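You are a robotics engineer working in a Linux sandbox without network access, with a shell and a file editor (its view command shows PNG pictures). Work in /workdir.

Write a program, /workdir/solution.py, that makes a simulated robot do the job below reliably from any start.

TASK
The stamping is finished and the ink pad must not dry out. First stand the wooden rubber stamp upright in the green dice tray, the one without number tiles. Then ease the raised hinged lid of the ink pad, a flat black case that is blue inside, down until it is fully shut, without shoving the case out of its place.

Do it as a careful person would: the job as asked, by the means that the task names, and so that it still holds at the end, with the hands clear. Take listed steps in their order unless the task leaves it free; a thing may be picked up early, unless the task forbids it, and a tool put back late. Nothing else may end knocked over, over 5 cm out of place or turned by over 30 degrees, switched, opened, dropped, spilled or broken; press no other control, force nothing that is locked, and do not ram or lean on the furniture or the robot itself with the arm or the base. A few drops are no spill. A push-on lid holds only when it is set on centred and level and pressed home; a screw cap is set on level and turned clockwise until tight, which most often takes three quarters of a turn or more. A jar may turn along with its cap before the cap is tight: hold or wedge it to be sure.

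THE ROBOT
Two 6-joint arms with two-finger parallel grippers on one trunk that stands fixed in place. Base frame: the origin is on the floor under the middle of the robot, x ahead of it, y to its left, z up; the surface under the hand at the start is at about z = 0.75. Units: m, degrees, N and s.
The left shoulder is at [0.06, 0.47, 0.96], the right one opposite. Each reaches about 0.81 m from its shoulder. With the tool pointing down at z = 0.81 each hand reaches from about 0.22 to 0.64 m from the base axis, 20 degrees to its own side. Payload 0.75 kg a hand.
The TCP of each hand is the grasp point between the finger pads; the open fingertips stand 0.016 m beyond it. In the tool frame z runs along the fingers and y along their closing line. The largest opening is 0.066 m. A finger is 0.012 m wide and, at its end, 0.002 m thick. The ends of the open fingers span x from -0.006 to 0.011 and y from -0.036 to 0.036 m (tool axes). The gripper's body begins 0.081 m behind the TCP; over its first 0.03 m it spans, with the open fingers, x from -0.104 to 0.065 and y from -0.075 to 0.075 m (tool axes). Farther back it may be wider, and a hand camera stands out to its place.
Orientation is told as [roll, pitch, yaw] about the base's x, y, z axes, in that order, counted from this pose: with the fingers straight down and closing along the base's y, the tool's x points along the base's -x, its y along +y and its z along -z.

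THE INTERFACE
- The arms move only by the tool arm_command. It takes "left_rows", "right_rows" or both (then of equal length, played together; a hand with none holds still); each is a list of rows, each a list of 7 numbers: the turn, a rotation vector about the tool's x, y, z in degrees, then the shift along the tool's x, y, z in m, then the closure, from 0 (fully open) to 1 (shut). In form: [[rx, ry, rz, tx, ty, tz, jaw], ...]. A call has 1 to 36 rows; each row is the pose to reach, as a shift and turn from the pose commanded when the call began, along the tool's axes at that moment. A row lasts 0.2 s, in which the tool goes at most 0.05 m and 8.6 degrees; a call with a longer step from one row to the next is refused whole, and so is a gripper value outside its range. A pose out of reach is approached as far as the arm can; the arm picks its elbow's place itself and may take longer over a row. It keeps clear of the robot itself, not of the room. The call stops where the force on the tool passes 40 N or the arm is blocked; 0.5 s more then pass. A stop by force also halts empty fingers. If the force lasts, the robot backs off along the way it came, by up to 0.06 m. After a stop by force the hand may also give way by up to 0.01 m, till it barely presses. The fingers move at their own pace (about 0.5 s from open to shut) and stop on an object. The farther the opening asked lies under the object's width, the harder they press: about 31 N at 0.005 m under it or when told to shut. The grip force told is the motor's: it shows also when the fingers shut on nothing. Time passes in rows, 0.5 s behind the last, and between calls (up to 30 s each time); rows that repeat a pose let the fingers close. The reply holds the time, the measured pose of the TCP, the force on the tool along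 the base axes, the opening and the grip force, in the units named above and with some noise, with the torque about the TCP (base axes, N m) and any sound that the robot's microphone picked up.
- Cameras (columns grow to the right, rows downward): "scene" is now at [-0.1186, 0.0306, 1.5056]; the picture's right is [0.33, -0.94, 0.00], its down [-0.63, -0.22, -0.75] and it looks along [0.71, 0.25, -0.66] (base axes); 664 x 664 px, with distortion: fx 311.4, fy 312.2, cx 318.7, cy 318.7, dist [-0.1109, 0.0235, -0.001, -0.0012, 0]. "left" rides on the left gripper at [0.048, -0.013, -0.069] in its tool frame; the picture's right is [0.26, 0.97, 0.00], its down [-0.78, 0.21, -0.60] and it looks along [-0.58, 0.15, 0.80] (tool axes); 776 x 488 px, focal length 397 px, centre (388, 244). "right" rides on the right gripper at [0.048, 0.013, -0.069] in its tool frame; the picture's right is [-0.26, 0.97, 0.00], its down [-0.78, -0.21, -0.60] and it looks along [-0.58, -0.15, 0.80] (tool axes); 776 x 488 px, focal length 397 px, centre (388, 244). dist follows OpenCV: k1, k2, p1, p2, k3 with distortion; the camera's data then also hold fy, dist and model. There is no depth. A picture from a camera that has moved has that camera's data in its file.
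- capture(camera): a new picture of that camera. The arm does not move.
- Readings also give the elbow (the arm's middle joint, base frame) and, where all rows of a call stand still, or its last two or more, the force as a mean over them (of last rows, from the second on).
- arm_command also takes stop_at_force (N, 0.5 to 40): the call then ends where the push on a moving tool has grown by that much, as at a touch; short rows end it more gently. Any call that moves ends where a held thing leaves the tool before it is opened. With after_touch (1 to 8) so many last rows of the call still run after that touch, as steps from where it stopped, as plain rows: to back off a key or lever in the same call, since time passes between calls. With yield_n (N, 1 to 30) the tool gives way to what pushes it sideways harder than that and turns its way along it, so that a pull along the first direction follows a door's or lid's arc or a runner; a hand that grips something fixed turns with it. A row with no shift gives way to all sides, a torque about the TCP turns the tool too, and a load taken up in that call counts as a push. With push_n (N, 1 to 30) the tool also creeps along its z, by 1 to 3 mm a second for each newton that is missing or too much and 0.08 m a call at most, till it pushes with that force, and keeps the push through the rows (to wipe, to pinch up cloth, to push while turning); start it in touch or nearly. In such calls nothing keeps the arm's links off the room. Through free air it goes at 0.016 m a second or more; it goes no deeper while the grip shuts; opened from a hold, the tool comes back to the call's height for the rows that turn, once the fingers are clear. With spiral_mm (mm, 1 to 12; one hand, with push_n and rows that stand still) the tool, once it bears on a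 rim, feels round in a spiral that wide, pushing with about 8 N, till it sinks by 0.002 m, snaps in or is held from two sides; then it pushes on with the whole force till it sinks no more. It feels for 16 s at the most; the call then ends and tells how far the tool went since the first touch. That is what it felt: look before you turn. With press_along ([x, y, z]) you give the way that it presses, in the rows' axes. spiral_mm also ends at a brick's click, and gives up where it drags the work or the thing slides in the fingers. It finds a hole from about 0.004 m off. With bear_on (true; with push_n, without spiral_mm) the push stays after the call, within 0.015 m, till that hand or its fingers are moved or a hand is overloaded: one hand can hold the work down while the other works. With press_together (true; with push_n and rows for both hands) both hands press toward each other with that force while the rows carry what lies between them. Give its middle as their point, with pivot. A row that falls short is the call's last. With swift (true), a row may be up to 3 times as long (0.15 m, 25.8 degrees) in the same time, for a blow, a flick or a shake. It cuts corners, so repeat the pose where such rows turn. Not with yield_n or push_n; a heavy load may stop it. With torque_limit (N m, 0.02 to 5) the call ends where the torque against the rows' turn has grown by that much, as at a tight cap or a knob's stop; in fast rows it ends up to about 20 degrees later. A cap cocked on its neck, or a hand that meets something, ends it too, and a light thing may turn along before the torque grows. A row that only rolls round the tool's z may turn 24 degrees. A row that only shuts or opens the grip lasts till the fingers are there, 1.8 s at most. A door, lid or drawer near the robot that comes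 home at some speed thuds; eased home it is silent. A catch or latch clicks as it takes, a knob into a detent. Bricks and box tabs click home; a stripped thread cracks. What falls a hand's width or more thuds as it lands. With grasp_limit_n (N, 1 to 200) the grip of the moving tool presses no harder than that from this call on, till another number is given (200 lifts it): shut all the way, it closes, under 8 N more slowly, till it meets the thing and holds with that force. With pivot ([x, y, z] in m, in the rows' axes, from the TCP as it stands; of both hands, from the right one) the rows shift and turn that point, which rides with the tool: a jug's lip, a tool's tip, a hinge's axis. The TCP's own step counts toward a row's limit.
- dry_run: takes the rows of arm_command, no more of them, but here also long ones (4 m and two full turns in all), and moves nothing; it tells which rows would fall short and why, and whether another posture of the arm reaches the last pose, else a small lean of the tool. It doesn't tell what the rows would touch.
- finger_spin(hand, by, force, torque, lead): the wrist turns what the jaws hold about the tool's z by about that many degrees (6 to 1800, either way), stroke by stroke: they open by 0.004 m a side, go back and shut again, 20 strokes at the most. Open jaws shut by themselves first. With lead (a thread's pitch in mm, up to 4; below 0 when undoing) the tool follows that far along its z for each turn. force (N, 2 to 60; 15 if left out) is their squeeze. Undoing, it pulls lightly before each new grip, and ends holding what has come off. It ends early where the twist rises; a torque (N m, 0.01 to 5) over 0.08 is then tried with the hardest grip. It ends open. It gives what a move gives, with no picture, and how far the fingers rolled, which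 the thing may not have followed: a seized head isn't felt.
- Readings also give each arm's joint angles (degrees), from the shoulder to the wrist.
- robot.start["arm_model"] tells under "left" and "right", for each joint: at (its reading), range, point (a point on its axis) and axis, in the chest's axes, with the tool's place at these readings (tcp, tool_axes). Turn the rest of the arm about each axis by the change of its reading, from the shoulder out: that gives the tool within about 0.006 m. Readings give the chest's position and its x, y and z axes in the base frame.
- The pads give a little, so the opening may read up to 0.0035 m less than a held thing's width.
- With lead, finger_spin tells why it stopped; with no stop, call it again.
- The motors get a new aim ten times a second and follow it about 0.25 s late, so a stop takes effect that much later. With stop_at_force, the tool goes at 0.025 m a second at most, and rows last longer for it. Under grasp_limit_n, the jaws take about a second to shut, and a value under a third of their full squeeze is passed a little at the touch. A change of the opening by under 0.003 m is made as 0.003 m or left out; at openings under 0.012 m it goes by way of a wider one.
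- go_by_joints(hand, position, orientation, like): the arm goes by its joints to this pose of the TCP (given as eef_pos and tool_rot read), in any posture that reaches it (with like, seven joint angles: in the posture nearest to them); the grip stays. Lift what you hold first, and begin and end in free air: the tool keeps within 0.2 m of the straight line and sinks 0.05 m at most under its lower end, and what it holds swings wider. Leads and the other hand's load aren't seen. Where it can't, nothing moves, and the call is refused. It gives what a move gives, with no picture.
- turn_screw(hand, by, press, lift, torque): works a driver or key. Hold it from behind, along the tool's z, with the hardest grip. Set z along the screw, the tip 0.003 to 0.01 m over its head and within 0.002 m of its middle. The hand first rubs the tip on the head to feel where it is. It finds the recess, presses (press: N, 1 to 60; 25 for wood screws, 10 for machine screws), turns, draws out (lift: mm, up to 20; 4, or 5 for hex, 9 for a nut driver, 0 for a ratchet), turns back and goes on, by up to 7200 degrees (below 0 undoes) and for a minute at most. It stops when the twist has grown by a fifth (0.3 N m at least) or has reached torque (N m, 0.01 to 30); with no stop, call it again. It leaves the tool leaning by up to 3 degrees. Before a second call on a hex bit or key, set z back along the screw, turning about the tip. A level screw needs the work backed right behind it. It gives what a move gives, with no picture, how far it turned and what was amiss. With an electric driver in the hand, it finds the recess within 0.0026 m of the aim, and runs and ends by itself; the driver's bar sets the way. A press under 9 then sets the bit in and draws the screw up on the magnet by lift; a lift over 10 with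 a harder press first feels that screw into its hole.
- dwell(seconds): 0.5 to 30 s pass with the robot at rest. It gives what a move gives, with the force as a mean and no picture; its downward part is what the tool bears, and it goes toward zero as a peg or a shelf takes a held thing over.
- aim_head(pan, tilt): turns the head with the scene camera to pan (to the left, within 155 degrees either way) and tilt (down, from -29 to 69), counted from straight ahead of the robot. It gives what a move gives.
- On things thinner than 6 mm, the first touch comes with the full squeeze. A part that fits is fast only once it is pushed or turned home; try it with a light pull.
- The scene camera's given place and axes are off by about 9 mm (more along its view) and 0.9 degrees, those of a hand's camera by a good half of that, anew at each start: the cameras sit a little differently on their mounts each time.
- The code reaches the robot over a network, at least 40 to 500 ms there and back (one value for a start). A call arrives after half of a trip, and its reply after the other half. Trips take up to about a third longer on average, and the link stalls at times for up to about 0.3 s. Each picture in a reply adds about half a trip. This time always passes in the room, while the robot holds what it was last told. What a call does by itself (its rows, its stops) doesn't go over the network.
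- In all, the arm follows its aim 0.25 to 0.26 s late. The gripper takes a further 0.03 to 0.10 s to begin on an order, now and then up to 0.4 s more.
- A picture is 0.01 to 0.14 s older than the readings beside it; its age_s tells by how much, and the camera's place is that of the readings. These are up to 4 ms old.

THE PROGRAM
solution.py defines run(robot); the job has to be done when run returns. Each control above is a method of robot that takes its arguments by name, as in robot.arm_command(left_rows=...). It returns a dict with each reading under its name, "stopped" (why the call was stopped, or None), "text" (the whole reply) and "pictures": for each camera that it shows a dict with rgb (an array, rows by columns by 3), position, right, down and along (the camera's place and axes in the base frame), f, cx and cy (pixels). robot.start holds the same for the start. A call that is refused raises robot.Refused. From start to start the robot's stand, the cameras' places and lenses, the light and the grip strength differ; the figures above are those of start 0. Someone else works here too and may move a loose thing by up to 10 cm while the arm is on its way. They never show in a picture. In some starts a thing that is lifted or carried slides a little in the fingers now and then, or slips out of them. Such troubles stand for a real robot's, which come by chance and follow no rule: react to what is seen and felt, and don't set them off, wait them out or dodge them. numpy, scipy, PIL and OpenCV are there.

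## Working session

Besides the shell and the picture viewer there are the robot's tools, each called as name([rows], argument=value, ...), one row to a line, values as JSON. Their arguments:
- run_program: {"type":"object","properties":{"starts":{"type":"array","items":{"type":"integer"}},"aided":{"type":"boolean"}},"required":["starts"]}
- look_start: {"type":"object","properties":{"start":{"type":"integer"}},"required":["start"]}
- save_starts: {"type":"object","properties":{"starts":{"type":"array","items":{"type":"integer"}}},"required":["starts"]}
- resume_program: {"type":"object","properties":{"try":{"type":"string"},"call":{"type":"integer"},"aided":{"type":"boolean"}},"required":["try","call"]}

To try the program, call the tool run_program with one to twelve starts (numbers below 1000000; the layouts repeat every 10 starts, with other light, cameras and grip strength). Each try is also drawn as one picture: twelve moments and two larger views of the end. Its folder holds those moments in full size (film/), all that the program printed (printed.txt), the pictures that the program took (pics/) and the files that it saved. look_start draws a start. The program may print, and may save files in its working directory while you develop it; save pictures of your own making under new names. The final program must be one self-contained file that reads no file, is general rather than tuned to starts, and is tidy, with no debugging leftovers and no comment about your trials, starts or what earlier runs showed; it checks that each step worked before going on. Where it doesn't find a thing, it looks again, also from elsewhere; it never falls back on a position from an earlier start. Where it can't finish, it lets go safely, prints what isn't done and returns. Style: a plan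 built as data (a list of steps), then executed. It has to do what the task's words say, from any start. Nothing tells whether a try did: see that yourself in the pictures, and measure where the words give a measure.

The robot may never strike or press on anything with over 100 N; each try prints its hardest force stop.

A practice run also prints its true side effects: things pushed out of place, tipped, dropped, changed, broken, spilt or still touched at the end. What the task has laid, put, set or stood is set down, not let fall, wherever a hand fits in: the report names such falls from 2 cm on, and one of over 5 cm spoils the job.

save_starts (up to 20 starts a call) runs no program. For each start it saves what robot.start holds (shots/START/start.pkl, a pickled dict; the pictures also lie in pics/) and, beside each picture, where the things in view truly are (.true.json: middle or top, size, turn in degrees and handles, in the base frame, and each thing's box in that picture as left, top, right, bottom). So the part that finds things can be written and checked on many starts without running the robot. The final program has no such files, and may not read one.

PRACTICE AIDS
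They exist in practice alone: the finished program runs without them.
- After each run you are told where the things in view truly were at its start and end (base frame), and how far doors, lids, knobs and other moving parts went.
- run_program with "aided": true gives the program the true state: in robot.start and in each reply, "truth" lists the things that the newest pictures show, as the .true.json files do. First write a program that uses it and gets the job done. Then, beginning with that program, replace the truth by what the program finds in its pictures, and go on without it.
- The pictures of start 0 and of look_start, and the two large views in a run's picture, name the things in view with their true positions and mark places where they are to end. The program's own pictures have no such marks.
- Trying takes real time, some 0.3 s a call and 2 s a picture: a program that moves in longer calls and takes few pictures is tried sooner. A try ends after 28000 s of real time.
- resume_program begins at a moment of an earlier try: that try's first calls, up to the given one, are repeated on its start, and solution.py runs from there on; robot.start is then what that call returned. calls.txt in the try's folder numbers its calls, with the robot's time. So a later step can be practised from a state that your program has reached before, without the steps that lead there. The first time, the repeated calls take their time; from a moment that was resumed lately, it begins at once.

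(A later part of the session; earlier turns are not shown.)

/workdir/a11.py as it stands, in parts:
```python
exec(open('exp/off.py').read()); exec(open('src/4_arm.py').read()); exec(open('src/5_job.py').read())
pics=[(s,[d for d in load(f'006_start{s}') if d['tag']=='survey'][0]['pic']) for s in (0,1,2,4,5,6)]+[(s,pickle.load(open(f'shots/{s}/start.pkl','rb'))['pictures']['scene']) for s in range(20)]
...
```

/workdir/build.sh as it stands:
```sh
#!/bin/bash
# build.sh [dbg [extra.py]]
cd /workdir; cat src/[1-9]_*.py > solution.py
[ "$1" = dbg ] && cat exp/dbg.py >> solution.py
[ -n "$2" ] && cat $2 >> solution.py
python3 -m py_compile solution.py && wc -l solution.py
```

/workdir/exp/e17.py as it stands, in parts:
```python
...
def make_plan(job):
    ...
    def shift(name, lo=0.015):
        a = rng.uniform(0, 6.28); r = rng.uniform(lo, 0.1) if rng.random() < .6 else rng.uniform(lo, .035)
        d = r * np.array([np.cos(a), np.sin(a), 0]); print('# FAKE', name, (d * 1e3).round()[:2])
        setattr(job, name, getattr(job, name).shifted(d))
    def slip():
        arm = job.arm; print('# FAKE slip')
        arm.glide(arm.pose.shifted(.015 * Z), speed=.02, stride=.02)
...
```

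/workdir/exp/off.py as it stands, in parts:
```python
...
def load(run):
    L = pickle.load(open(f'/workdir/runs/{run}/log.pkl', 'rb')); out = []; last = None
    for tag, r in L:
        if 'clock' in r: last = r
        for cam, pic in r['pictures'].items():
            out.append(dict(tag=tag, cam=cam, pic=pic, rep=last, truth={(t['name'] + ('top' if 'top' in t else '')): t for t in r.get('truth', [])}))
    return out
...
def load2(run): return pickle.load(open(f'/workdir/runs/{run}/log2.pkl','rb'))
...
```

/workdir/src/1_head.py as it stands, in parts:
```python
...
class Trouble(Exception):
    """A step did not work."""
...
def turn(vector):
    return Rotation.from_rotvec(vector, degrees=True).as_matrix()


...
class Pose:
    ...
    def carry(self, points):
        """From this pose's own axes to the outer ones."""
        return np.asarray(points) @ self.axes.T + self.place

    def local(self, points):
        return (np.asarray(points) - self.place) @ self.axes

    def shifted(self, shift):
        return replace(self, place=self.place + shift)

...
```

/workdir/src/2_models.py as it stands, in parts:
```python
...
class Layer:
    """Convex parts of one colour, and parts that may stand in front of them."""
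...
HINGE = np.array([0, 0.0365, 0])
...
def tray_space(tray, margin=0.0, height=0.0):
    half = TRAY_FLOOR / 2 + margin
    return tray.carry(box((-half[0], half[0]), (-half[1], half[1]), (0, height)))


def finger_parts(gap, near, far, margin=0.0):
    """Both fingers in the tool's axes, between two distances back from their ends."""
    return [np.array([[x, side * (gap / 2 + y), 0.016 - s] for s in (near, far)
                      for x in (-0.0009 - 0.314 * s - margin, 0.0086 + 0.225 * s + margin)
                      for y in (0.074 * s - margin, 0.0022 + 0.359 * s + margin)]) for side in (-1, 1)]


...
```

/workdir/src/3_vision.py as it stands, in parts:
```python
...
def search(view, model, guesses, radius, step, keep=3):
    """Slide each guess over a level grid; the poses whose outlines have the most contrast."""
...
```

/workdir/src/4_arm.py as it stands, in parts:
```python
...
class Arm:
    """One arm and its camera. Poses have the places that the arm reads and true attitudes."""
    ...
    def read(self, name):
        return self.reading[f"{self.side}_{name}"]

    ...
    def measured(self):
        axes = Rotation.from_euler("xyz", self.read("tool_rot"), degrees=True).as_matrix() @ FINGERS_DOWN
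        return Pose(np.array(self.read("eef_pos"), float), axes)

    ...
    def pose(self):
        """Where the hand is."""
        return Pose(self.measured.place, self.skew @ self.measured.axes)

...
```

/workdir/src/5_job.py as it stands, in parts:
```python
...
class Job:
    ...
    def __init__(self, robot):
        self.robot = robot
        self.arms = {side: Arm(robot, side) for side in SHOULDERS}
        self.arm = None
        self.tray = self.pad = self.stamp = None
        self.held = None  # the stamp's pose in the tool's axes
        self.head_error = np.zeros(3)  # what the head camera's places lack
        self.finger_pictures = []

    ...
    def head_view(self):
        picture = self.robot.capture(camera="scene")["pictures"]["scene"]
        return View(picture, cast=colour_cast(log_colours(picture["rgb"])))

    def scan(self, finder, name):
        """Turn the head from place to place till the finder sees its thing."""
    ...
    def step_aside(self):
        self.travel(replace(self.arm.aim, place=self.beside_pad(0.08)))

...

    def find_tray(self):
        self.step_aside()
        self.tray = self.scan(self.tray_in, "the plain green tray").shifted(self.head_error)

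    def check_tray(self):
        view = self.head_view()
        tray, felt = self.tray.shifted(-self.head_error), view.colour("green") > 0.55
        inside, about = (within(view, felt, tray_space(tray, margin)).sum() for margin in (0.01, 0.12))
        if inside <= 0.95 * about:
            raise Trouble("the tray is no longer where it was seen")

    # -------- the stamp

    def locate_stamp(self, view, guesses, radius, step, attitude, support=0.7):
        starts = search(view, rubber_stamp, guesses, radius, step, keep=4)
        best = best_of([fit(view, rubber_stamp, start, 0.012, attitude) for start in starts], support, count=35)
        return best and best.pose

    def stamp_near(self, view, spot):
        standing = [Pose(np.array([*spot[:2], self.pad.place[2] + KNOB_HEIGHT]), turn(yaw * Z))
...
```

```bash
cd /workdir && python3 - <<'E'
p='src/5_job.py'; s=open(p).read()
old=s[s.index('    def find_tray(self):'):s.index('    # -------- the stamp')]
new='''    def look_at_felt(self):
        """Where the felt's outline fits best as seen from the head; the hand may hide a part of it."""
        return search(self.head_view(), tray_felt, [self.tray], radius=0.12, step=0.004)[0].place

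    def find_tray(self):
        self.step_aside()
        self.tray = self.scan(self.tray_in, "the plain green tray").shifted(self.head_error)
        self.felt_place = self.look_at_felt()

    def check_tray(self):
        if norm(self.look_at_felt() - self.felt_place) > 0.013:
            raise Trouble("the tray is no longer where it was seen")

'''
s=s.replace(old,new)
s=s.replace("self.tray = self.pad = self.stamp = None","self.tray = self.felt_place = self.pad = self.stamp = None")
open(p,'w').write(s)
p='src/2_models.py'; s=open(p).read()
s=s.replace('''def finger_parts(''','''def tray_felt(tray):
    return [Layer("green", [tray_space(tray)], [])]


def finger_parts(''')
open(p,'w').write(s)
p='exp/e17.py'; s=open(p).read()
s=s.replace("        setattr(job, name, getattr(job, name).shifted(d))\n","        setattr(job, name, getattr(job, name).shifted(d))\n        if name == 'tray': job.felt_place = job.felt_place + d\n")
open(p,'w').write(s)
E
./build.sh dbg
```

```text
1074 solution.py
```

run_program(starts=[100,101,102,103,104,105,106,107,108,109], aided=false)

```text
start 100: the program ran to its end; ended at 416 s after 286 calls; force stops 0; side effects: none; picture: runs/030_start100/film.png
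truly, at the start (base frame, m): rubber stamp middle [0.37, -0.04, 0.801], turned 0.0 degrees; dice tray top [0.4, 0.17, 0.756], turned -2.0 degrees; ink pad lid middle [0.37, 0.014, 0.792], turned to 111.3 degrees (shut 0.0, open 150.0); ink pad middle [0.37, -0.04, 0.756], turned 0.0 degrees; dice tray middle [0.4, 0.17, 0.769], turned 0.0 degrees; dice tower middle [0.38, -0.51, 0.865], turned -90.0 degrees; blue die middle [0.662, 0.158, 0.759], turned -86.0 degrees; blue die middle [0.661, 0.177, 0.759], turned -83.0 degrees
truly, at the end (base frame, m): rubber stamp middle [0.362, 0.154, 0.795], turned 6.0 degrees; dice tray top [0.4, 0.17, 0.756], turned -2.0 degrees; ink pad lid middle [0.37, -0.039, 0.764], turned to -0.0 degrees (shut 0.0, open 150.0); ink pad middle [0.37, -0.038, 0.756], turned 1.0 degrees; dice tray middle [0.4, 0.17, 0.769], turned 0.0 degrees; blue die middle [0.662, 0.158, 0.759], turned -86.0 degrees; blue die middle [0.661, 0.177, 0.759], turned -83.0 degrees; card box right tab middle [0.724, -0.106, 0.76], turned to 80.0 degrees (shut 90.0, open 95.0); card box tongue middle [0.744, -0.086, 0.769], turned to -7.0 degrees (shut 0.0, open 95.0); card box flap middle [0.743, -0.085, 0.758], turned to 37.0 degrees (shut 0.0, open 90.0)
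truly, parts that move: ink pad lid turns from 0 (shut) to 150 (open) degrees: 111.3 at the start, -0 to 111.3 on the way, -0 at the end; card box right tab turns from 90 (shut) to 95 (open) degrees: 80 at the start, 80 to 80 on the way, 80 at the end; card box tongue turns from 0 (shut) to 95 (open) degrees: -7 at the start, -7 to -7 on the way, -7 at the end; card box flap turns from 0 (shut) to 90 (open) degrees: 37 at the start, 37 to 37 on the way, 37 at the end; folded card leaf turns from -50 (shut) to 120 (open) degrees: 0.6 at the start, 0.6 to 0.6 on the way, 0.6 at the end
# heard ease the lid down thud 318.9
The stamp stands in the tray and the ink pad is shut.

start 101: the program ran to its end; ended at 479 s after 286 calls; force stops 0; side effects: none; picture: runs/030_start101/film.png
truly, at the start (base frame, m): rubber stamp middle [0.32, -0.09, 0.801], turned 0.0 degrees; dice tray top [0.35, 0.12, 0.756], turned -2.0 degrees; ink pad lid middle [0.32, -0.036, 0.792], turned to 111.3 degrees (shut 0.0, open 150.0); dice tray middle [0.35, 0.12, 0.769], turned 0.0 degrees; ink pad middle [0.32, -0.09, 0.756], turned 0.0 degrees; blue die middle [0.612, 0.108, 0.759], turned -86.0 degrees; blue die middle [0.611, 0.127, 0.759], turned -83.0 degrees; pen cap middle [0.601, 0.224, 0.756], turned 77.0 degrees; folded card leaf middle [0.601, 0.253, 0.764], turned to 0.6 degrees (shut -50.0, open 120.0); card box right tab middle [0.674, -0.156, 0.76], turned to 80.0 degrees (shut 90.0, open 95.0); folded card middle [0.608, 0.251, 0.75], turned -104.0 degrees; card box tongue middle [0.694, -0.136, 0.769], turned to -7.0 degrees (shut 0.0, open 95.0); black sketch pen middle [0.609, 0.281, 0.755], turned 77.0 degrees; card box flap middle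 [0.693, -0.135, 0.758], turned to 37.0 degrees (shut 0.0, open 90.0); dice tower middle [0.33, -0.56, 0.865], turned -90.0 degrees; playing card middle [0.707, 0.116, 0.771], turned -83.0 degrees
truly, at the end (base frame, m): rubber stamp middle [0.378, 0.133, 0.795], turned 8.0 degrees; dice tray top [0.35, 0.12, 0.756], turned -2.0 degrees; ink pad lid middle [0.321, -0.089, 0.764], turned to -0.0 degrees (shut 0.0, open 150.0); ink pad middle [0.321, -0.088, 0.756], turned 0.0 degrees; dice tray middle [0.35, 0.12, 0.769], turned 0.0 degrees; blue die middle [0.612, 0.108, 0.759], turned -86.0 degrees; blue die middle [0.611, 0.127, 0.759], turned -83.0 degrees; card box right tab middle [0.674, -0.156, 0.76], turned to 80.0 degrees (shut 90.0, open 95.0); card box tongue middle [0.694, -0.136, 0.769], turned to -7.0 degrees (shut 0.0, open 95.0); card box flap middle [0.693, -0.135, 0.758], turned to 37.0 degrees (shut 0.0, open 90.0); pen cap middle [0.601, 0.224, 0.756], turned 77.0 degrees
truly, parts that move: ink pad lid turns from 0 (shut) to 150 (open) degrees: 111.3 at the start, 0 to 111.4 on the way, -0 at the end; folded card leaf turns from -50 (shut) to 120 (open) degrees: 0.6 at the start, 0.6 to 0.6 on the way, 0.6 at the end; card box right tab turns from 90 (shut) to 95 (open) degrees: 80 at the start, 80 to 80 on the way, 80 at the end; card box tongue turns from 0 (shut) to 95 (open) degrees: -7 at the start, -7 to -7 on the way, -7 at the end; card box flap turns from 0 (shut) to 90 (open) degrees: 37 at the start, 37 to 37 on the way, 37 at the end
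The stamp stands in the tray and the ink pad is shut.

start 102: the program ran to its end; ended at 455 s after 284 calls; force stops 0; side effects: none; picture: runs/030_start102/film.png
truly, at the start (base frame, m): rubber stamp middle [0.37, -0.14, 0.801], turned 0.0 degrees; dice tray top [0.4, 0.07, 0.756], turned -2.0 degrees; ink pad lid middle [0.37, -0.086, 0.792], turned to 111.3 degrees (shut 0.0, open 150.0); dice tray middle [0.4, 0.07, 0.769], turned 0.0 degrees; ink pad middle [0.37, -0.14, 0.756], turned 0.0 degrees; dice tower middle [0.38, -0.61, 0.865], turned -90.0 degrees; blue die middle [0.661, 0.077, 0.759], turned -83.0 degrees; blue die middle [0.662, 0.058, 0.759], turned -86.0 degrees; pen cap middle [0.65, 0.174, 0.756], turned 77.0 degrees; folded card leaf middle [0.651, 0.203, 0.764], turned to 0.6 degrees (shut -50.0, open 120.0); folded card middle [0.658, 0.201, 0.75], turned -104.0 degrees; black sketch pen middle [0.659, 0.231, 0.755], turned 77.0 degrees
truly, at the end (base frame, m): rubber stamp middle [0.419, 0.087, 0.795], turned 10.0 degrees; dice tray top [0.4, 0.07, 0.756], turned -2.0 degrees; ink pad lid middle [0.37, -0.14, 0.764], turned to -0.0 degrees (shut 0.0, open 150.0); ink pad middle [0.37, -0.139, 0.756], turned 0.0 degrees; dice tray middle [0.4, 0.07, 0.769], turned 0.0 degrees; blue die middle [0.662, 0.058, 0.759], turned -86.0 degrees; blue die middle [0.661, 0.077, 0.759], turned -83.0 degrees; card box right tab middle [0.724, -0.206, 0.76], turned to 80.0 degrees (shut 90.0, open 95.0); card box tongue middle [0.744, -0.186, 0.769], turned to -7.0 degrees (shut 0.0, open 95.0); card box flap middle [0.743, -0.185, 0.758], turned to 37.0 degrees (shut 0.0, open 90.0); pen cap middle [0.65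, 0.174, 0.756], turned 77.0 degrees
truly, parts that move: ink pad lid turns from 0 (shut) to 150 (open) degrees: 111.3 at the start, -0 to 111.3 on the way, -0 at the end; folded card leaf turns from -50 (shut) to 120 (open) degrees: 0.6 at the start, 0.6 to 0.6 on the way, 0.6 at the end; card box right tab turns from 90 (shut) to 95 (open) degrees: 80 at the start, 80 to 80 on the way, 80 at the end; card box tongue turns from 0 (shut) to 95 (open) degrees: -7 at the start, -7 to -7 on the way, -7 at the end; card box flap turns from 0 (shut) to 90 (open) degrees: 37 at the start, 37 to 37 on the way, 37 at the end
The stamp stands in the tray and the ink pad is shut.

start 103: the program ran to its end; ended at 482 s after 272 calls; force stops 0; side effects: none; picture: runs/030_start103/film.png
truly, at the start (base frame, m): rubber stamp middle [0.37, -0.09, 0.801], turned 0.0 degrees; dice tray top [0.4, 0.12, 0.756], turned -2.0 degrees; ink pad lid middle [0.37, -0.036, 0.792], turned to 111.3 degrees (shut 0.0, open 150.0); dice tray middle [0.4, 0.12, 0.769], turned 0.0 degrees; ink pad middle [0.37, -0.09, 0.756], turned 0.0 degrees; dice tower middle [0.38, -0.56, 0.865], turned -90.0 degrees; blue die middle [0.662, 0.108, 0.759], turned -86.0 degrees; blue die middle [0.661, 0.127, 0.759], turned -83.0 degrees; pen cap middle [0.651, 0.224, 0.756], turned 77.0 degrees; folded card leaf middle [0.651, 0.253, 0.764], turned to 0.6 degrees (shut -50.0, open 120.0); folded card middle [0.658, 0.251, 0.75], turned -104.0 degrees; black sketch pen middle [0.659, 0.281, 0.755], turned 77.0 degrees
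truly, at the end (base frame, m): rubber stamp middle [0.408, 0.124, 0.795], turned 9.0 degrees; dice tray top [0.4, 0.12, 0.756], turned -2.0 degrees; ink pad lid middle [0.37, -0.089, 0.764], turned to -0.0 degrees (shut 0.0, open 150.0); ink pad middle [0.37, -0.088, 0.756], turned 0.0 degrees; dice tray middle [0.4, 0.12, 0.769], turned 0.0 degrees; blue die middle [0.662, 0.108, 0.759], turned -86.0 degrees; blue die middle [0.661, 0.127, 0.759], turned -83.0 degrees; card box right tab middle [0.724, -0.156, 0.76], turned to 80.0 degrees (shut 90.0, open 95.0); card box tongue middle [0.744, -0.136, 0.769], turned to -7.0 degrees (shut 0.0, open 95.0)
truly, parts that move: ink pad lid turns from 0 (shut) to 150 (open) degrees: 111.3 at the start, -0 to 111.3 on the way, -0 at the end; folded card leaf turns from -50 (shut) to 120 (open) degrees: 0.6 at the start, 0.6 to 0.6 on the way, 0.6 at the end; card box right tab turns from 90 (shut) to 95 (open) degrees: 80 at the start, 80 to 80 on the way, 80 at the end; card box tongue turns from 0 (shut) to 95 (open) degrees: -7 at the start, -7 to -7 on the way, -7 at the end; card box flap turns from 0 (shut) to 90 (open) degrees: 37 at the start, 37 to 37 on the way, 37 at the end
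The stamp stands in the tray and the ink pad is shut.

start 104: the program ran to its end; ended at 463 s after 274 calls; force stops 0; side effects: none; picture: runs/030_start104/film.png
truly, at the start (base frame, m): rubber stamp middle [0.37, -0.04, 0.801], turned 0.0 degrees; dice tray top [0.4, 0.17, 0.756], turned -2.0 degrees; ink pad lid middle [0.37, 0.014, 0.792], turned to 111.3 degrees (shut 0.0, open 150.0); ink pad middle [0.37, -0.04, 0.756], turned 0.0 degrees; dice tray middle [0.4, 0.17, 0.769], turned 0.0 degrees; pen cap middle [0.651, 0.274, 0.756], turned 77.0 degrees; folded card leaf middle [0.651, 0.303, 0.764], turned to 0.6 degrees (shut -50.0, open 120.0); blue die middle [0.661, 0.177, 0.759], turned -83.0 degrees; blue die middle [0.662, 0.158, 0.759], turned -86.0 degrees; dice tower middle [0.38, -0.51, 0.865], turned -90.0 degrees; black sketch pen middle [0.659, 0.331, 0.755], turned 77.0 degrees
truly, at the end (base frame, m): rubber stamp middle [0.362, 0.15, 0.795], turned 6.0 degrees; dice tray top [0.4, 0.17, 0.756], turned -2.0 degrees; ink pad lid middle [0.37, -0.039, 0.764], turned to -0.0 degrees (shut 0.0, open 150.0); ink pad middle [0.37, -0.038, 0.756], turned 1.0 degrees; dice tray middle [0.4, 0.17, 0.769], turned 0.0 degrees; blue die middle [0.662, 0.158, 0.759], turned -86.0 degrees; blue die middle [0.661, 0.177, 0.759], turned -83.0 degrees; card box right tab middle [0.724, -0.106, 0.76], turned to 80.0 degrees (shut 90.0, open 95.0); card box tongue middle [0.744, -0.086, 0.769], turned to -7.0 degrees (shut 0.0, open 95.0); card box flap middle [0.743, -0.085, 0.758], turned to 37.0 degrees (shut 0.0, open 90.0)
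truly, parts that move: ink pad lid turns from 0 (shut) to 150 (open) degrees: 111.3 at the start, 0 to 111.3 on the way, -0 at the end; folded card leaf turns from -50 (shut) to 120 (open) degrees: 0.6 at the start, 0.6 to 0.6 on the way, 0.6 at the end; card box right tab turns from 90 (shut) to 95 (open) degrees: 80 at the start, 80 to 80 on the way, 80 at the end; card box tongue turns from 0 (shut) to 95 (open) degrees: -7 at the start, -7 to -7 on the way, -7 at the end; card box flap turns from 0 (shut) to 90 (open) degrees: 37 at the start, 37 to 37 on the way, 37 at the end
The stamp stands in the tray and the ink pad is shut.

start 105: the program ran to its end; ended at 434 s after 290 calls; force stops 0; side effects: none; picture: runs/030_start105/film.png
truly, at the start (base frame, m): rubber stamp middle [0.32, -0.09, 0.801], turned 0.0 degrees; dice tray top [0.35, 0.12, 0.756], turned -2.0 degrees; ink pad lid middle [0.32, -0.036, 0.792], turned to 111.3 degrees (shut 0.0, open 150.0); dice tray middle [0.35, 0.12, 0.769], turned 0.0 degrees; ink pad middle [0.32, -0.09, 0.756], turned 0.0 degrees; dice tower middle [0.33, -0.56, 0.865], turned -90.0 degrees; blue die middle [0.612, 0.108, 0.759], turned -85.0 degrees; blue die middle [0.611, 0.127, 0.759], turned -82.0 degrees; pen cap middle [0.6, 0.224, 0.756], turned 77.0 degrees; folded card leaf middle [0.601, 0.253, 0.764], turned to 0.6 degrees (shut -50.0, open 120.0); card box tongue middle [0.694, -0.136, 0.769], turned to -7.0 degrees (shut 0.0, open 95.0); card box middle [0.724, -0.177, 0.76], turned -144.0 degrees; folded card middle [0.608, 0.251, 0.75], turned -104.0 degrees; black sketch pen middle [0.609, 0.281, 0.755], turned 77.0 degrees; dice cage middle [0.71, -0.644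, 0.901], turned to 0.0 degrees (shut 0.0, open 180.0); playing card middle [0.707, 0.116, 0.771], turned -83.0 degrees
truly, at the end (base frame, m): rubber stamp middle [0.384, 0.137, 0.795], turned 9.0 degrees; dice tray top [0.35, 0.12, 0.756], turned -2.0 degrees; ink pad lid middle [0.32, -0.089, 0.764], turned to -0.0 degrees (shut 0.0, open 150.0); ink pad middle [0.32, -0.088, 0.756], turned 0.0 degrees; dice tray middle [0.35, 0.12, 0.769], turned 0.0 degrees; blue die middle [0.612, 0.108, 0.759], turned -85.0 degrees; blue die middle [0.611, 0.127, 0.759], turned -82.0 degrees; card box right tab middle [0.674, -0.156, 0.76], turned to 80.0 degrees (shut 90.0, open 95.0); card box tongue middle [0.694, -0.136, 0.769], turned to -7.0 degrees (shut 0.0, open 95.0); card box flap middle [0.693, -0.135, 0.758], turned to 37.0 degrees (shut 0.0, open 90.0)
truly, parts that move: ink pad lid turns from 0 (shut) to 150 (open) degrees: 111.3 at the start, -0 to 111.3 on the way, -0 at the end; folded card leaf turns from -50 (shut) to 120 (open) degrees: 0.6 at the start, 0.6 to 0.6 on the way, 0.6 at the end; card box tongue turns from 0 (shut) to 95 (open) degrees: -7 at the start, -7 to -7 on the way, -7 at the end; dice cage turns from 0 (shut) to 180 (open) degrees: 0 at the start, 0 to 0 on the way, 0 at the end; card box right tab turns from 90 (shut) to 95 (open) degrees: 80 at the start, 80 to 80 on the way, 80 at the end; card box flap turns from 0 (shut) to 90 (open) degrees: 37 at the start, 37 to 37 on the way, 37 at the end
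The stamp stands in the tray and the ink pad is shut.

start 106: the program ran to its end; ended at 514 s after 282 calls; force stops 0; side effects: none; picture: runs/030_start106/film.png
truly, at the start (base frame, m): rubber stamp middle [0.37, -0.14, 0.801], turned 0.0 degrees; dice tray top [0.4, 0.07, 0.756], turned -2.0 degrees; ink pad lid middle [0.37, -0.086, 0.792], turned to 111.3 degrees (shut 0.0, open 150.0); dice tray middle [0.4, 0.07, 0.769], turned 0.0 degrees; ink pad middle [0.37, -0.14, 0.756], turned 0.0 degrees; dice tower middle [0.38, -0.61, 0.865], turned -90.0 degrees; card box right tab middle [0.724, -0.206, 0.76], turned to 80.0 degrees (shut 90.0, open 95.0); blue die middle [0.661, 0.077, 0.759], turned -83.0 degrees; blue die middle [0.662, 0.058, 0.759], turned -86.0 degrees; card box tongue middle [0.744, -0.186, 0.769], turned to -7.0 degrees (shut 0.0, open 95.0); card box flap middle [0.743, -0.185, 0.758], turned to 37.0 degrees (shut 0.0, open 90.0); pen cap middle [0.65, 0.174, 0.756], turned 77.0 degrees; folded card leaf middle [0.651, 0.203, 0.764], turned to 0.6 degrees (shut -50.0, open 120.0); card box middle [0.774, -0.227, 0.76], turned -144.0 degrees; folded card middle [0.658, 0.201, 0.75], turned -104.0 degrees; black sketch pen middle [0.659, 0.231, 0.755], turned 77.0 degrees
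truly, at the end (base frame, m): rubber stamp middle [0.438, 0.081, 0.795], turned 11.0 degrees; dice tray top [0.4, 0.07, 0.756], turned -2.0 degrees; ink pad lid middle [0.37, -0.138, 0.764], turned to -0.0 degrees (shut 0.0, open 150.0); ink pad middle [0.37, -0.138, 0.756], turned 0.0 degrees; dice tray middle [0.4, 0.07, 0.769], turned 0.0 degrees; blue die middle [0.662, 0.058, 0.759], turned -86.0 degrees; blue die middle [0.661, 0.077, 0.759], turned -83.0 degrees; card box right tab middle [0.724, -0.206, 0.76], turned to 80.0 degrees (shut 90.0, open 95.0); card box tongue middle [0.744, -0.186, 0.769], turned to -7.0 degrees (shut 0.0, open 95.0); card box flap middle [0.743, -0.185, 0.758], turned to 37.0 degrees (shut 0.0, open 90.0)
truly, parts that move: ink pad lid turns from 0 (shut) to 150 (open) degrees: 111.3 at the start, -0 to 111.3 on the way, -0 at the end; card box right tab turns from 90 (shut) to 95 (open) degrees: 80 at the start, 80 to 80 on the way, 80 at the end; card box tongue turns from 0 (shut) to 95 (open) degrees: -7 at the start, -7 to -7 on the way, -7 at the end; card box flap turns from 0 (shut) to 90 (open) degrees: 37 at the start, 37 to 37 on the way, 37 at the end; folded card leaf turns from -50 (shut) to 120 (open) degrees: 0.6 at the start, 0.6 to 0.6 on the way, 0.6 at the end
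The stamp stands in the tray and the ink pad is shut.

start 107: the program ran to its end; ended at 537 s after 276 calls; force stops 0; side effects: none; picture: runs/030_start107/film.png
truly, at the start (base frame, m): rubber stamp middle [0.37, -0.09, 0.801], turned 0.0 degrees; dice tray top [0.4, 0.12, 0.756], turned -2.0 degrees; ink pad lid middle [0.37, -0.036, 0.792], turned to 111.3 degrees (shut 0.0, open 150.0); dice tray middle [0.4, 0.12, 0.769], turned 0.0 degrees; ink pad middle [0.37, -0.09, 0.756], turned 0.0 degrees; blue die middle [0.662, 0.108, 0.759], turned -86.0 degrees; blue die middle [0.661, 0.127, 0.759], turned -83.0 degrees; pen cap middle [0.651, 0.224, 0.756], turned 77.0 degrees; folded card leaf middle [0.651, 0.253, 0.764], turned to 0.6 degrees (shut -50.0, open 120.0); folded card middle [0.658, 0.251, 0.75], turned -104.0 degrees; black sketch pen middle [0.659, 0.281, 0.755], turned 77.0 degrees
truly, at the end (base frame, m): rubber stamp middle [0.421, 0.122, 0.795], turned 9.0 degrees; dice tray top [0.4, 0.12, 0.756], turned -2.0 degrees; ink pad lid middle [0.37, -0.089, 0.764], turned to -0.0 degrees (shut 0.0, open 150.0); ink pad middle [0.37, -0.089, 0.756], turned 0.0 degrees; dice tray middle [0.4, 0.12, 0.769], turned 0.0 degrees; blue die middle [0.662, 0.108, 0.759], turned -86.0 degrees; blue die middle [0.661, 0.127, 0.759], turned -83.0 degrees; card box right tab middle [0.724, -0.156, 0.76], turned to 80.0 degrees (shut 90.0, open 95.0); card box tongue middle [0.744, -0.136, 0.769], turned to -7.0 degrees (shut 0.0, open 95.0); card box flap middle [0.743, -0.135, 0.758], turned to 37.0 degrees (shut 0.0, open 90.0)
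truly, parts that move: ink pad lid turns from 0 (shut) to 150 (open) degrees: 111.3 at the start, -0 to 111.4 on the way, -0 at the end; folded card leaf turns from -50 (shut) to 120 (open) degrees: 0.6 at the start, 0.6 to 0.6 on the way, 0.6 at the end; card box right tab turns from 90 (shut) to 95 (open) degrees: 80 at the start, 80 to 80 on the way, 80 at the end; card box tongue turns from 0 (shut) to 95 (open) degrees: -7 at the start, -7 to -7 on the way, -7 at the end; card box flap turns from 0 (shut) to 90 (open) degrees: 37 at the start, 37 to 37 on the way, 37 at the end
The stamp stands in the tray and the ink pad is shut.

start 108: the program ran to its end; ended at 474 s after 290 calls; force stops 0; side effects: none; picture: runs/030_start108/film.png
truly, at the start (base frame, m): rubber stamp middle [0.37, -0.04, 0.801], turned 0.0 degrees; dice tray top [0.4, 0.17, 0.756], turned -2.0 degrees; ink pad lid middle [0.37, 0.014, 0.792], turned to 111.3 degrees (shut 0.0, open 150.0); dice tray middle [0.4, 0.17, 0.769], turned 0.0 degrees; ink pad middle [0.37, -0.04, 0.756], turned 0.0 degrees; blue die middle [0.662, 0.158, 0.759], turned -86.0 degrees; blue die middle [0.661, 0.177, 0.759], turned -83.0 degrees; pen cap middle [0.651, 0.274, 0.756], turned 77.0 degrees; folded card leaf middle [0.651, 0.303, 0.764], turned to 0.6 degrees (shut -50.0, open 120.0)
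truly, at the end (base frame, m): rubber stamp middle [0.369, 0.149, 0.795], turned 7.0 degrees; dice tray top [0.4, 0.17, 0.756], turned -2.0 degrees; ink pad lid middle [0.37, -0.039, 0.764], turned to -0.0 degrees (shut 0.0, open 150.0); ink pad middle [0.37, -0.038, 0.756], turned 0.0 degrees; dice tray middle [0.4, 0.17, 0.769], turned 0.0 degrees; blue die middle [0.662, 0.158, 0.759], turned -86.0 degrees; blue die middle [0.661, 0.177, 0.759], turned -83.0 degrees; card box right tab middle [0.724, -0.106, 0.76], turned to 80.0 degrees (shut 90.0, open 95.0); card box tongue middle [0.744, -0.086, 0.769], turned to -7.0 degrees (shut 0.0, open 95.0); card box flap middle [0.743, -0.085, 0.758], turned to 37.0 degrees (shut 0.0, open 90.0)
truly, parts that move: ink pad lid turns from 0 (shut) to 150 (open) degrees: 111.3 at the start, 0 to 111.3 on the way, -0 at the end; folded card leaf turns from -50 (shut) to 120 (open) degrees: 0.6 at the start, 0.6 to 0.6 on the way, 0.6 at the end; card box right tab turns from 90 (shut) to 95 (open) degrees: 80 at the start, 80 to 80 on the way, 80 at the end; card box tongue turns from 0 (shut) to 95 (open) degrees: -7 at the start, -7 to -7 on the way, -7 at the end; card box flap turns from 0 (shut) to 90 (open) degrees: 37 at the start, 37 to 37 on the way, 37 at the end
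The stamp stands in the tray and the ink pad is shut.

start 109: the program ran to its end; ended at 458 s after 282 calls; force stops 0; side effects: none; picture: runs/030_start109/film.png
truly, at the start (base frame, m): rubber stamp middle [0.32, -0.09, 0.801], turned 0.0 degrees; dice tray top [0.35, 0.12, 0.756], turned -2.0 degrees; ink pad lid middle [0.32, -0.036, 0.792], turned to 111.3 degrees (shut 0.0, open 150.0); dice tray middle [0.35, 0.12, 0.769], turned 0.0 degrees; ink pad middle [0.32, -0.09, 0.756], turned 0.0 degrees; blue die middle [0.612, 0.108, 0.759], turned -86.0 degrees; blue die middle [0.611, 0.127, 0.759], turned -83.0 degrees; pen cap middle [0.601, 0.224, 0.756], turned 77.0 degrees; folded card leaf middle [0.601, 0.253, 0.764], turned to 0.6 degrees (shut -50.0, open 120.0); folded card middle [0.608, 0.251, 0.75], turned -104.0 degrees; dice tower middle [0.33, -0.56, 0.865], turned -90.0 degrees; card box right tab middle [0.674, -0.156, 0.76], turned to 80.0 degrees (shut 90.0, open 95.0); black sketch pen middle [0.609, 0.281, 0.755], turned 77.0 degrees; card box tongue middle [0.694, -0.136, 0.769], turned to -7.0 degrees (shut 0.0, open 95.0); card box flap middle [0.693, -0.135, 0.758], turned to 37.0 degrees (shut 0.0, open 90.0); playing card middle [0.707, 0.116, 0.771], turned -83.0 degrees
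truly, at the end (base frame, m): rubber stamp middle [0.378, 0.13, 0.795], turned 9.0 degrees; dice tray top [0.35, 0.12, 0.756], turned -2.0 degrees; ink pad lid middle [0.32, -0.088, 0.764], turned to -0.0 degrees (shut 0.0, open 150.0); ink pad middle [0.32, -0.088, 0.756], turned 1.0 degrees; dice tray middle [0.35, 0.12, 0.769], turned 0.0 degrees; blue die middle [0.612, 0.108, 0.759], turned -86.0 degrees; blue die middle [0.611, 0.127, 0.759], turned -83.0 degrees; card box right tab middle [0.674, -0.156, 0.76], turned to 80.0 degrees (shut 90.0, open 95.0); card box tongue middle [0.694, -0.136, 0.769], turned to -7.0 degrees (shut 0.0, open 95.0); card box flap middle [0.693, -0.135, 0.758], turned to 37.0 degrees (shut 0.0, open 90.0)
truly, parts that move: ink pad lid turns from 0 (shut) to 150 (open) degrees: 111.3 at the start, -0 to 111.4 on the way, -0 at the end; folded card leaf turns from -50 (shut) to 120 (open) degrees: 0.6 at the start, 0.6 to 0.6 on the way, 0.6 at the end; card box right tab turns from 90 (shut) to 95 (open) degrees: 80 at the start, 80 to 80 on the way, 80 at the end; card box tongue turns from 0 (shut) to 95 (open) degrees: -7 at the start, -7 to -7 on the way, -7 at the end; card box flap turns from 0 (shut) to 90 (open) degrees: 37 at the start, 37 to 37 on the way, 37 at the end
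The stamp stands in the tray and the ink pad is shut.
```

```bash
cd /workdir; cat a19.py; sed -n '/== put a finger/,$p' runs/030_start100/dbg.txt | cut -c1-220; python3 a19.py 030_start100 50
```

```text
exec(open('exp/off.py').read()); exec(open('src/4_arm.py').read())
import glob
np.set_printoptions(precision=1, suppress=True, linewidth=200, sign=' ')
for d in sorted(glob.glob(f'runs/{sys.argv[1]}_start*')):
    L=load2(d.split('/')[1]); pad=None; out=[]
    class R: start=L[0][4]
    arm=Arm(R,'right')
    for i,(kind,step,name,kw,rep) in enumerate(L):
        if kind=='fit' and 'pad' in name and kw['ok']: pad=Pose(kw['place'],kw['axes']); arm.skew=kw['skew']; out=[] if 'ease' in step else out
        if kind=='call' and name=='arm_command' and 'right_rows' in kw and 'ease' in step:
            arm.reading=rep
            t=pad.local(arm.pose.carry(np.array([.004,0,.019])-Y*arm.read('gripper_width')/2))-HINGE
            lid=[x for x in rep['truth'] if x['name']=='ink pad lid']
            out.append('%d(%.1f,%.1f:%s)%s'%(len(kw['right_rows']),-t[1]*1e3,t[2]*1e3,lid and lid[0]['now'],'*' if rep.get('heard') else ''))
            if rep.get('heard'): txt=rep['text']
    print(d,' '.join(out[:int(sys.argv[2]) if len(sys.argv)>2 else 4]))
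try: print([l for l in txt.split('\n') if 'thud' in l])
except NameError: pass
== put a finger on each side of the lid 112.5 None None
    nudge 85 118.9 [-1.2 -0.2 -0.6] [-0.1  0.2  0.2] sh 0.01 -2.59 el 1.42 -0.36 tip -13.8 96.9 lid None pad None None
  track_pad OK sup 0.98 n 307 off None rot [0. 0. 1.] skew [-0.4 -1.9  3.8] lid 110.6 None others [0.98, 0.98, 0.98, 0.98, 0.98]
    nudge 88 121.7 [0.8 3.1 5.1] [ 0.5 -0.4 -0.1] sh -0.10 -2.59 el 1.42 0.32 tip -18.0 93.9 lid None pad None None
    nudge 89 124.3 [1.2 3.  4.3] [ 0.8 -0.3 -0.2] sh -0.06 -2.59 el 1.42 0.75 tip -16.9 81.7 lid None pad None None
  track_pad OK sup 1.00 n 324 off None rot [0. 0. 1.] skew [-0.3 -2.   3.9] lid 110.7 None others [1.0, 0.99, 1.0, 1.0, 1.0]
    nudge 92 127.3 [-0.1  0.  -0.4] [0.2 0.2 0. ] sh 0.06 -2.59 el 1.23 0.75 tip -16.1 71.6 lid None pad None None
    nudge 93 129.9 [-1.5 -1.6 -4.3] [-0.4  0.2  0.2] sh 0.06 -2.59 el 0.75 0.75 tip -13.2 59.2 lid None pad None None
    nudge 94 131.9 [-1.  -0.5  0.2] [-0.2  0.2  0.2] sh 0.13 -2.59 el 0.75 0.70 tip -13.4 54.8 lid None pad None None
== tip the lid onto the lower finger 133.3 None None
    nudge 96 135.9 [1.  2.6 4.8] [ 0.6 -0.4 -0.2] sh 0.13 -2.39 el 1.06 0.70 tip -17.7 60.1 lid None pad None None
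    nudge 97 138.3 [-0.   1.   2.8] [ 0.3 -0.  -0.2] sh 0.13 -2.17 el 1.12 0.70 tip -13.5 59.2 lid None pad None None
    nudge 98 140.9 [ 0.6 -0.2 -1. ] [-0.1  0.2 -0.1] sh 0.13 -2.42 el 1.30 0.70 tip -6.6 56.9 lid None pad None None
    nudge 99 143.3 [-0.  -0.4  0.6] [-0.2 -0.1  0.1] sh 0.13 -2.34 el 1.28 0.70 tip -0.7 58.6 lid None pad None None
    nudge 100 145.7 [-0.7 -0.2  1.1] [-0.   0.2  0. ] sh 0.13 -2.25 el 1.31 0.70 tip 4.6 58.6 lid None pad None None
    nudge 101 148.2 [-0.3 -0.2 -0.5] [-0.  -0.1 -0.3] sh 0.13 -2.15 el 1.14 0.70 tip 10.2 56.0 lid None pad None None
  track_pad OK sup 1.00 n 393 off None rot [0. 0. 1.] skew [ 0.2 -2.3  4.3] lid 94.5 None others [1.0, 1.0, 1.0, 1.0, 1.0]
    nudge 104 150.9 [-0.2 -0.6 -0. ] [ 0.1 -0.1 -0.1] sh 0.13 -1.92 el 0.87 0.70 tip 16.0 54.9 lid None pad None None
    nudge 105 153.3 [-0.1 -0.4 -0.2] [ 0.  -0.1  0. ] sh 0.13 -1.84 el 0.75 0.70 tip 21.2 52.7 lid None pad None None
    nudge 106 155.7 [-0.2 -0.1  0.2] [0.1 0.2 0.2] sh 0.13 -1.85 el 0.77 0.70 tip 26.0 50.6 lid None pad None None
    nudge 107 158.1 [-0.7  0.3  0.8] [ 0.   0.1 -0.2] sh 0.13 -1.75 el 0.75 0.70 tip 30.5 48.2 lid None pad None None
    nudge 108 160.7 [ 0.1 -0.4 -0.3] [-0.1 -0.1  0. ] sh 0.13 -1.74 el 0.71 0.70 tip 36.0 43.7 lid None pad None None
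  track_pad OK sup 0.92 n 421 off None rot [0. 0. 1.] skew [ 1.6 -2.4  4.4] lid 67.3 None others [0.92, 0.92, 0.92, 0.92, 0.92]
    nudge 112 165.1 [ 0.7 -0.4  0.1] [-0.  -0.3  0.1] sh 0.13 -1.70 el 0.67 0.70 tip 36.4 41.9 lid None pad None None
    nudge 113 168.9 [-0.5  0.3 -0.2] [ 0.1  0.1 -0.2] sh 0.13 -1.69 el 0.61 0.70 tip 41.4 37.4 lid None pad None None
    nudge 114 172.9 [-0.7  1.   0.4] [ 0.2  0.1 -0.2] sh 0.13 -1.65 el 0.57 0.70 tip 46.4 33.4 lid None pad None None
    nudge 115 177.8 [1.2 0.2 1.7] [ 0.1  0.  -0. ] sh 0.19 -1.65 el 0.73 0.70 tip 52.7 29.6 lid None pad None None
== ease the lid down 177.8 None None
  track_pad OK sup 0.90 n 180 off None rot [0. 0. 1.] skew [ 0.1 -2.   4.5] lid 26.7 None others [0.9, 0.9, 0.9, 0.9, 0.9]
    nudge 122 189.0 [-0.  -0.2  0.8] [-0.2 -0.   0.1] sh 0.19 -1.65 el 0.82 0.70 tip 65.8 17.9 lid None pad None None
  track_pad OK sup 0.91 n 178 off None rot [0. 0. 1.] skew [ 0.1 -1.9  4.6] lid 18.4 None others [0.91, 0.91, 0.91, 0.91, 0.91]
  track_pad OK sup 0.71 n 139 off None rot [0. 0. 1.] skew [-0.  -1.9  4.4] lid 12.7 None others [0.71, 0.71, 0.71, 0.71, 0.71]
  track_pad OK sup 0.89 n 131 off None rot [0. 0. 1.] skew [-0.1 -1.9  4.3] lid 9.6 None others [0.89, 0.89, 0.89, 0.89, 0.89]
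    nudge 165 396.1 [-0.7 -0.2  0.4] [ 0.1 -0.2  0. ] sh 0.19 -1.44 el 0.59 0.70 tip 83.7 -3.9 lid None pad None None
    nudge 166 399.0 [ 1.3 -0.1 -0.2] [ 0.2 -0.4 -0.1] sh 0.19 -1.43 el 0.51 0.70 tip 93.8 10.9 lid None pad None None
    nudge 167 401.8 [ 1.1  0.9 -0.4] [ 0.3 -0.3 -0.1] sh 0.19 -1.55 el 0.51 0.70 tip 102.7 25.7 lid None pad None None
== see that the lid is shut 403.8 None None
  locate_pad OK sup 0.97 n 192 off None rot [0.  0.  1.2] skew [-6.7 -2.6  3.4] lid 5.3 None others [0.97, 0.97, 0.97, 0.97]
== move the hand clear 410.0 None None
```

```bash
cd /workdir && cat > a31.py <<'E'
exec(open('exp/off.py').read()); exec(open('src/4_arm.py').read())
import glob
np.set_printoptions(precision=2, suppress=True, linewidth=200, sign=' ')
for d in sys.argv[1:]:
    L=load2(d); pad=None
    class R: start=L[0][4]
    arm=Arm(R,'right'); last=None; n=0; cmd=arm.measured
    for i,(kind,step,name,kw,rep) in enumerate(L):
        if kind=='fit' and 'pad' in name and kw['ok']:
            new=Pose(kw['place'],kw['axes']); 
            if 'ease' in step: print('   fit lid %.1f'%kw['lid'],(new.place-pad.place)*1e3)
            pad=new; arm.skew=kw['skew']
        if kind=='call' and name=='arm_command' and 'right_rows' in kw:
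            r=np.array(kw['right_rows'][-1]); cmd=cmd@Pose(r[3:6],turn(r[:3]))
            arm.reading=rep
            if 'ease' in step:
                t=pad.local(arm.pose.carry(np.array([.004,0,.019])-Y*arm.read('gripper_width')/2))-HINGE
                lid=[x for x in rep.get('truth') or [] if x['name']=='ink pad lid']
                q=np.array(rep['right_joint angles'])
                print(i,'%.0f'%rep['clock'],len(kw['right_rows']),'(%.1f,%.1f)'%(-t[1]*1e3,t[2]*1e3),lid and lid[0]['now'],(q-last if last is not None else q)[[0,1,3,4,5,6]],(cmd.place-arm.measured.place)*1e3,'*'*9 if rep.get('heard') else '')
                last=q
E
python3 a31.py 030_start100
```

```text
115 179 4 (54.6,28.3) [] [ 45.2  34.8  93.   32.1  37.6  25.9] [-1.2  -3.61 -5.3 ] 
116 180 4 (56.8,26.9) [] [ 0.   0.   0.1  0.   0.  -0.1] [-1.4  -3.11 -4.8 ] 
117 182 4 (59.4,25.1) [] [ 0.   0.1  0.1 -0.1 -0.3  0. ] [-1.8  -2.41 -4.  ] 
118 184 4 (61.5,23.9) [] [ 0.   0.   0.  -0.1  0.   0.1] [-1.7  -2.11 -3.7 ] 
   fit lid 26.7 [ 1.02 -1.74 -2.  ]
121 189 22 (65.8,17.9) [] [-0.8  0.   2.4  4.  -2.4 -4.9] [-1.05 -3.59 -5.54] 
   fit lid 18.4 [-0.11  0.22  0.31]
124 195 25 (66.8,16.2) [] [-0.1  0.1  0.3  0.3 -0.2 -0.3] [-1.07 -3.51 -5.5 ] 
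125 201 25 (67.8,14.9) [] [ 0.   0.1  0.2  0.1 -0.2 -0.2] [-0.78 -3.13 -5.57] 
126 206 25 (68.6,13.2) [] [-0.1  0.1  0.1  0.2 -0.1 -0.3] [-0.55 -2.76 -5.3 ] 
127 212 25 (68.9,12.5) [] [-0.1  0.   0.1  0.2 -0.1 -0.3] [-0.41 -2.52 -6.03] 
   fit lid 12.7 [ 0.83  0.58 -0.41]
130 218 25 (69.9,11.6) [] [ 0.   0.2  0.   0.2 -0.2 -0.3] [-0.16 -2.53 -5.79] 
131 223 25 (70.5,10.5) [] [-0.1  0.1  0.1  0.2  0.  -0.3] [-0.5  -2.36 -5.8 ] 
132 229 25 (70.7,9.1) [] [ 0.   0.2  0.   0.1 -0.2 -0.1] [ 0.05 -2.5  -5.6 ] 
   fit lid 9.6 [ 0.4  -0.05 -0.16]
135 235 25 (70.9,8.3) [] [-0.1  0.1  0.   0.1  0.  -0.1] [-0.2  -2.61 -5.36] 
136 240 25 (71.4,7.7) [] [-0.1  0.1  0.   0.1 -0.1 -0.2] [-0.88 -2.35 -5.42] 
137 246 25 (72.0,6.7) [] [ 0.   0.1  0.1  0.1  0.  -0.1] [-0.61 -2.14 -5.11] 
138 252 25 (72.3,5.9) [] [ 0.   0.   0.   0.2 -0.1 -0.3] [-0.36 -2.11 -5.01] 
139 257 25 (72.7,5.0) [] [ 0.   0.1  0.1  0.1 -0.1 -0.2] [ 0.03 -1.98 -4.78] 
140 263 25 (73.0,4.3) [] [-0.1  0.1  0.   0.   0.   0. ] [-0.23 -1.77 -4.37] 
141 268 25 (73.0,3.7) [] [ 0.   0.1  0.   0.  -0.1  0. ] [-0.2  -1.85 -4.05] 
142 274 25 (73.1,3.0) [] [ 0.   0.   0.   0.1  0.   0. ] [-0.07 -1.85 -3.53] 
143 280 25 (73.2,2.4) [] [ 0.   0.1  0.   0.  -0.1 -0.2] [-0.02 -1.87 -3.3 ] 
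144 285 25 (72.7,2.3) [] [ 0.   0.   0.1  0.6 -0.4 -0.7] [-0.55 -2.41 -3.46] 
145 291 25 (73.3,1.3) [] [ 0.   0.1  0.2  0.   0.   0. ] [-0.09 -2.01 -2.68] 
146 296 25 (73.5,0.9) [] [ 0.  0.  0.  0.  0.  0.] [-0.17 -1.89 -2.57] 
147 302 25 (73.7,0.3) [] [-0.1  0.1  0.   0.1 -0.1 -0.1] [-0.06 -1.75 -2.26] 
148 308 25 (74.0,-0.2) [] [ 0.  0.  0.  0.  0.  0.] [ 0.06 -1.62 -2.05] 
149 313 25 (74.3,-0.2) [] [ 0.  0.  0.  0.  0.  0.] [-0.   -1.37 -2.35] 
150 319 25 (74.5,-0.6) [] [ 0.   0.1  0.1  0.1  0.  -0.1] [ 0.12 -1.2  -2.25] *********
151 324 25 (74.3,-1.1) [] [ 0.   0.   0.   0.2 -0.1 -0.3] [ 0.16 -1.32 -2.04] 
152 330 25 (74.4,-1.4) [] [ 0.   0.   0.1  0.  -0.1  0. ] [ 0.3  -1.25 -2.04] 
153 336 25 (74.4,-1.8) [] [ 0.   0.   0.   0.1  0.  -0.1] [ 0.16 -1.27 -1.93] 
154 341 25 (74.5,-2.1) [] [ 0.   0.1  0.   0.1 -0.1 -0.1] [ 0.41 -1.19 -1.93] 
155 347 25 (74.5,-2.3) [] [ 0.   0.   0.  -0.1  0.   0. ] [ 0.2  -1.21 -2.01] 
156 352 25 (74.4,-2.3) [] [ 0.   0.1 -0.1  0.   0.   0. ] [-0.16 -1.32 -2.31] 
157 358 25 (74.6,-2.7) [] [ 0.   0.   0.1  0.1  0.  -0.1] [ 0.29 -1.15 -2.2 ] 
158 364 25 (74.8,-3.1) [] [-0.1  0.   0.   0.   0.  -0.1] [ 0.23 -1.09 -2.07] 
159 369 25 (74.9,-3.4) [] [ 0.   0.1  0.   0.  -0.1  0. ] [ 0.06 -1.13 -2.03] 
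160 375 25 (75.2,-3.7) [] [ 0.   0.   0.   0.1  0.   0. ] [ 0.17 -1.09 -1.99] 
161 381 25 (75.0,-3.8) [] [ 0.   0.   0.   0.   0.  -0.1] [-0.01 -1.33 -2.15] 
162 386 25 (75.2,-3.8) [] [ 0.   0.   0.   0.1  0.   0. ] [-0.23 -1.31 -2.39] 
163 392 25 (75.6,-4.3) [] [ 0.   0.1  0.   0.   0.   0. ] [-0.2  -1.14 -2.15] 
164 396 19 (83.7,-3.9) [] [-0.8 -1.   1.9  1.1 -0.7 -2. ] [ 3.63 -0.13 10.65] 
165 399 11 (93.8,10.9) [] [-1.  -2.9  1.9 -0.6  0.9 -0.2] [ 2.32 -0.21 10.18] 
166 402 11 (102.7,25.7) [] [-1.  -2.7  1.4 -0.9  1.4  0.4] [ 1.59 -1.26 10.35] 
167 404 4 (117.5,18.5) [] [ 0.   0.   0.1  0.   0.1  0. ] [ 2.09 -0.56 10.05] 
```

```bash
cd /workdir && grep -n "" runs/030_start100/calls.txt | sed -n '196,256p' | awk '{printf "%s %s %s | ", $1,$2,$4}'; cat > mkreplay.py <<'E'
# mkreplay.py RUN LOGINDEX : program that replays arm_commands from this log index on
import pickle,sys
L=pickle.load(open(f'runs/{sys.argv[1]}/log2.pkl','rb'))
calls=[(i,e[3]) for i,e in enumerate(L) if i>=int(sys.argv[2]) and e[0]=='call' and e[2]=='arm_command' and 'ease' in e[1]]
open('solution.py','w').write('CALLS=%r\n'%calls+'''
def run(robot):
    for i,kw in CALLS:
        robot.dry_run(**kw)
        r=robot.arm_command(**kw)
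        t={x['name']:x for x in r['truth']}
        print(i,r['clock'],t['ink pad lid']['now'],t['ink pad']['centre'][1],r['right_eef_pos'],r.get('heard') or '')
''')
E
```

```text
196:196 206.3 dry_run | 197:197 211.8 arm_command | 198:198 211.9 capture | 199:199 212.2 dry_run | 200:200 217.8 arm_command | 201:201 217.8 dry_run | 202:202 223.4 arm_command | 203:203 223.4 dry_run | 204:204 229.0 arm_command | 205:205 229.1 capture | 206:206 229.4 dry_run | 207:207 234.9 arm_command | 208:208 235.0 dry_run | 209:209 240.5 arm_command | 210:210 240.6 dry_run | 211:211 246.1 arm_command | 212:212 246.2 dry_run | 213:213 251.7 arm_command | 214:214 251.8 dry_run | 215:215 257.3 arm_command | 216:216 257.4 dry_run | 217:217 262.9 arm_command | 218:218 263.0 dry_run | 219:219 268.5 arm_command | 220:220 268.6 dry_run | 221:221 274.1 arm_command | 222:222 274.2 dry_run | 223:223 279.7 arm_command | 224:224 279.8 dry_run | 225:225 285.3 arm_command | 226:226 285.4 dry_run | 227:227 290.9 arm_command | 228:228 291.0 dry_run | 229:229 296.5 arm_command | 230:230 296.6 dry_run | 231:231 302.1 arm_command | 232:232 302.2 dry_run | 233:233 307.7 arm_command | 234:234 307.8 dry_run | 235:235 313.3 arm_command | 236:236 313.4 dry_run | 237:237 318.9 arm_command | 238:238 319.0 dry_run | 239:239 324.5 arm_command | 240:240 324.6 dry_run | 241:241 330.1 arm_command | 242:242 330.2 dry_run | 243:243 335.7 arm_command | 244:244 335.8 dry_run | 245:245 341.3 arm_command | 246:246 341.4 dry_run | 247:247 346.9 arm_command | 248:248 347.0 dry_run | 249:249 352.5 arm_command | 250:250 352.6 dry_run | 251:251 358.1 arm_command | 252:252 358.2 dry_run | 253:253 363.8 arm_command | 254:254 363.8 dry_run | 255:255 369.4 arm_command | 256:256 369.4 dry_run | 
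```

```bash
cd /workdir && python3 mkreplay.py 030_start100 135 && wc solution.py
```

```text
    8  5475 87595 solution.py
```

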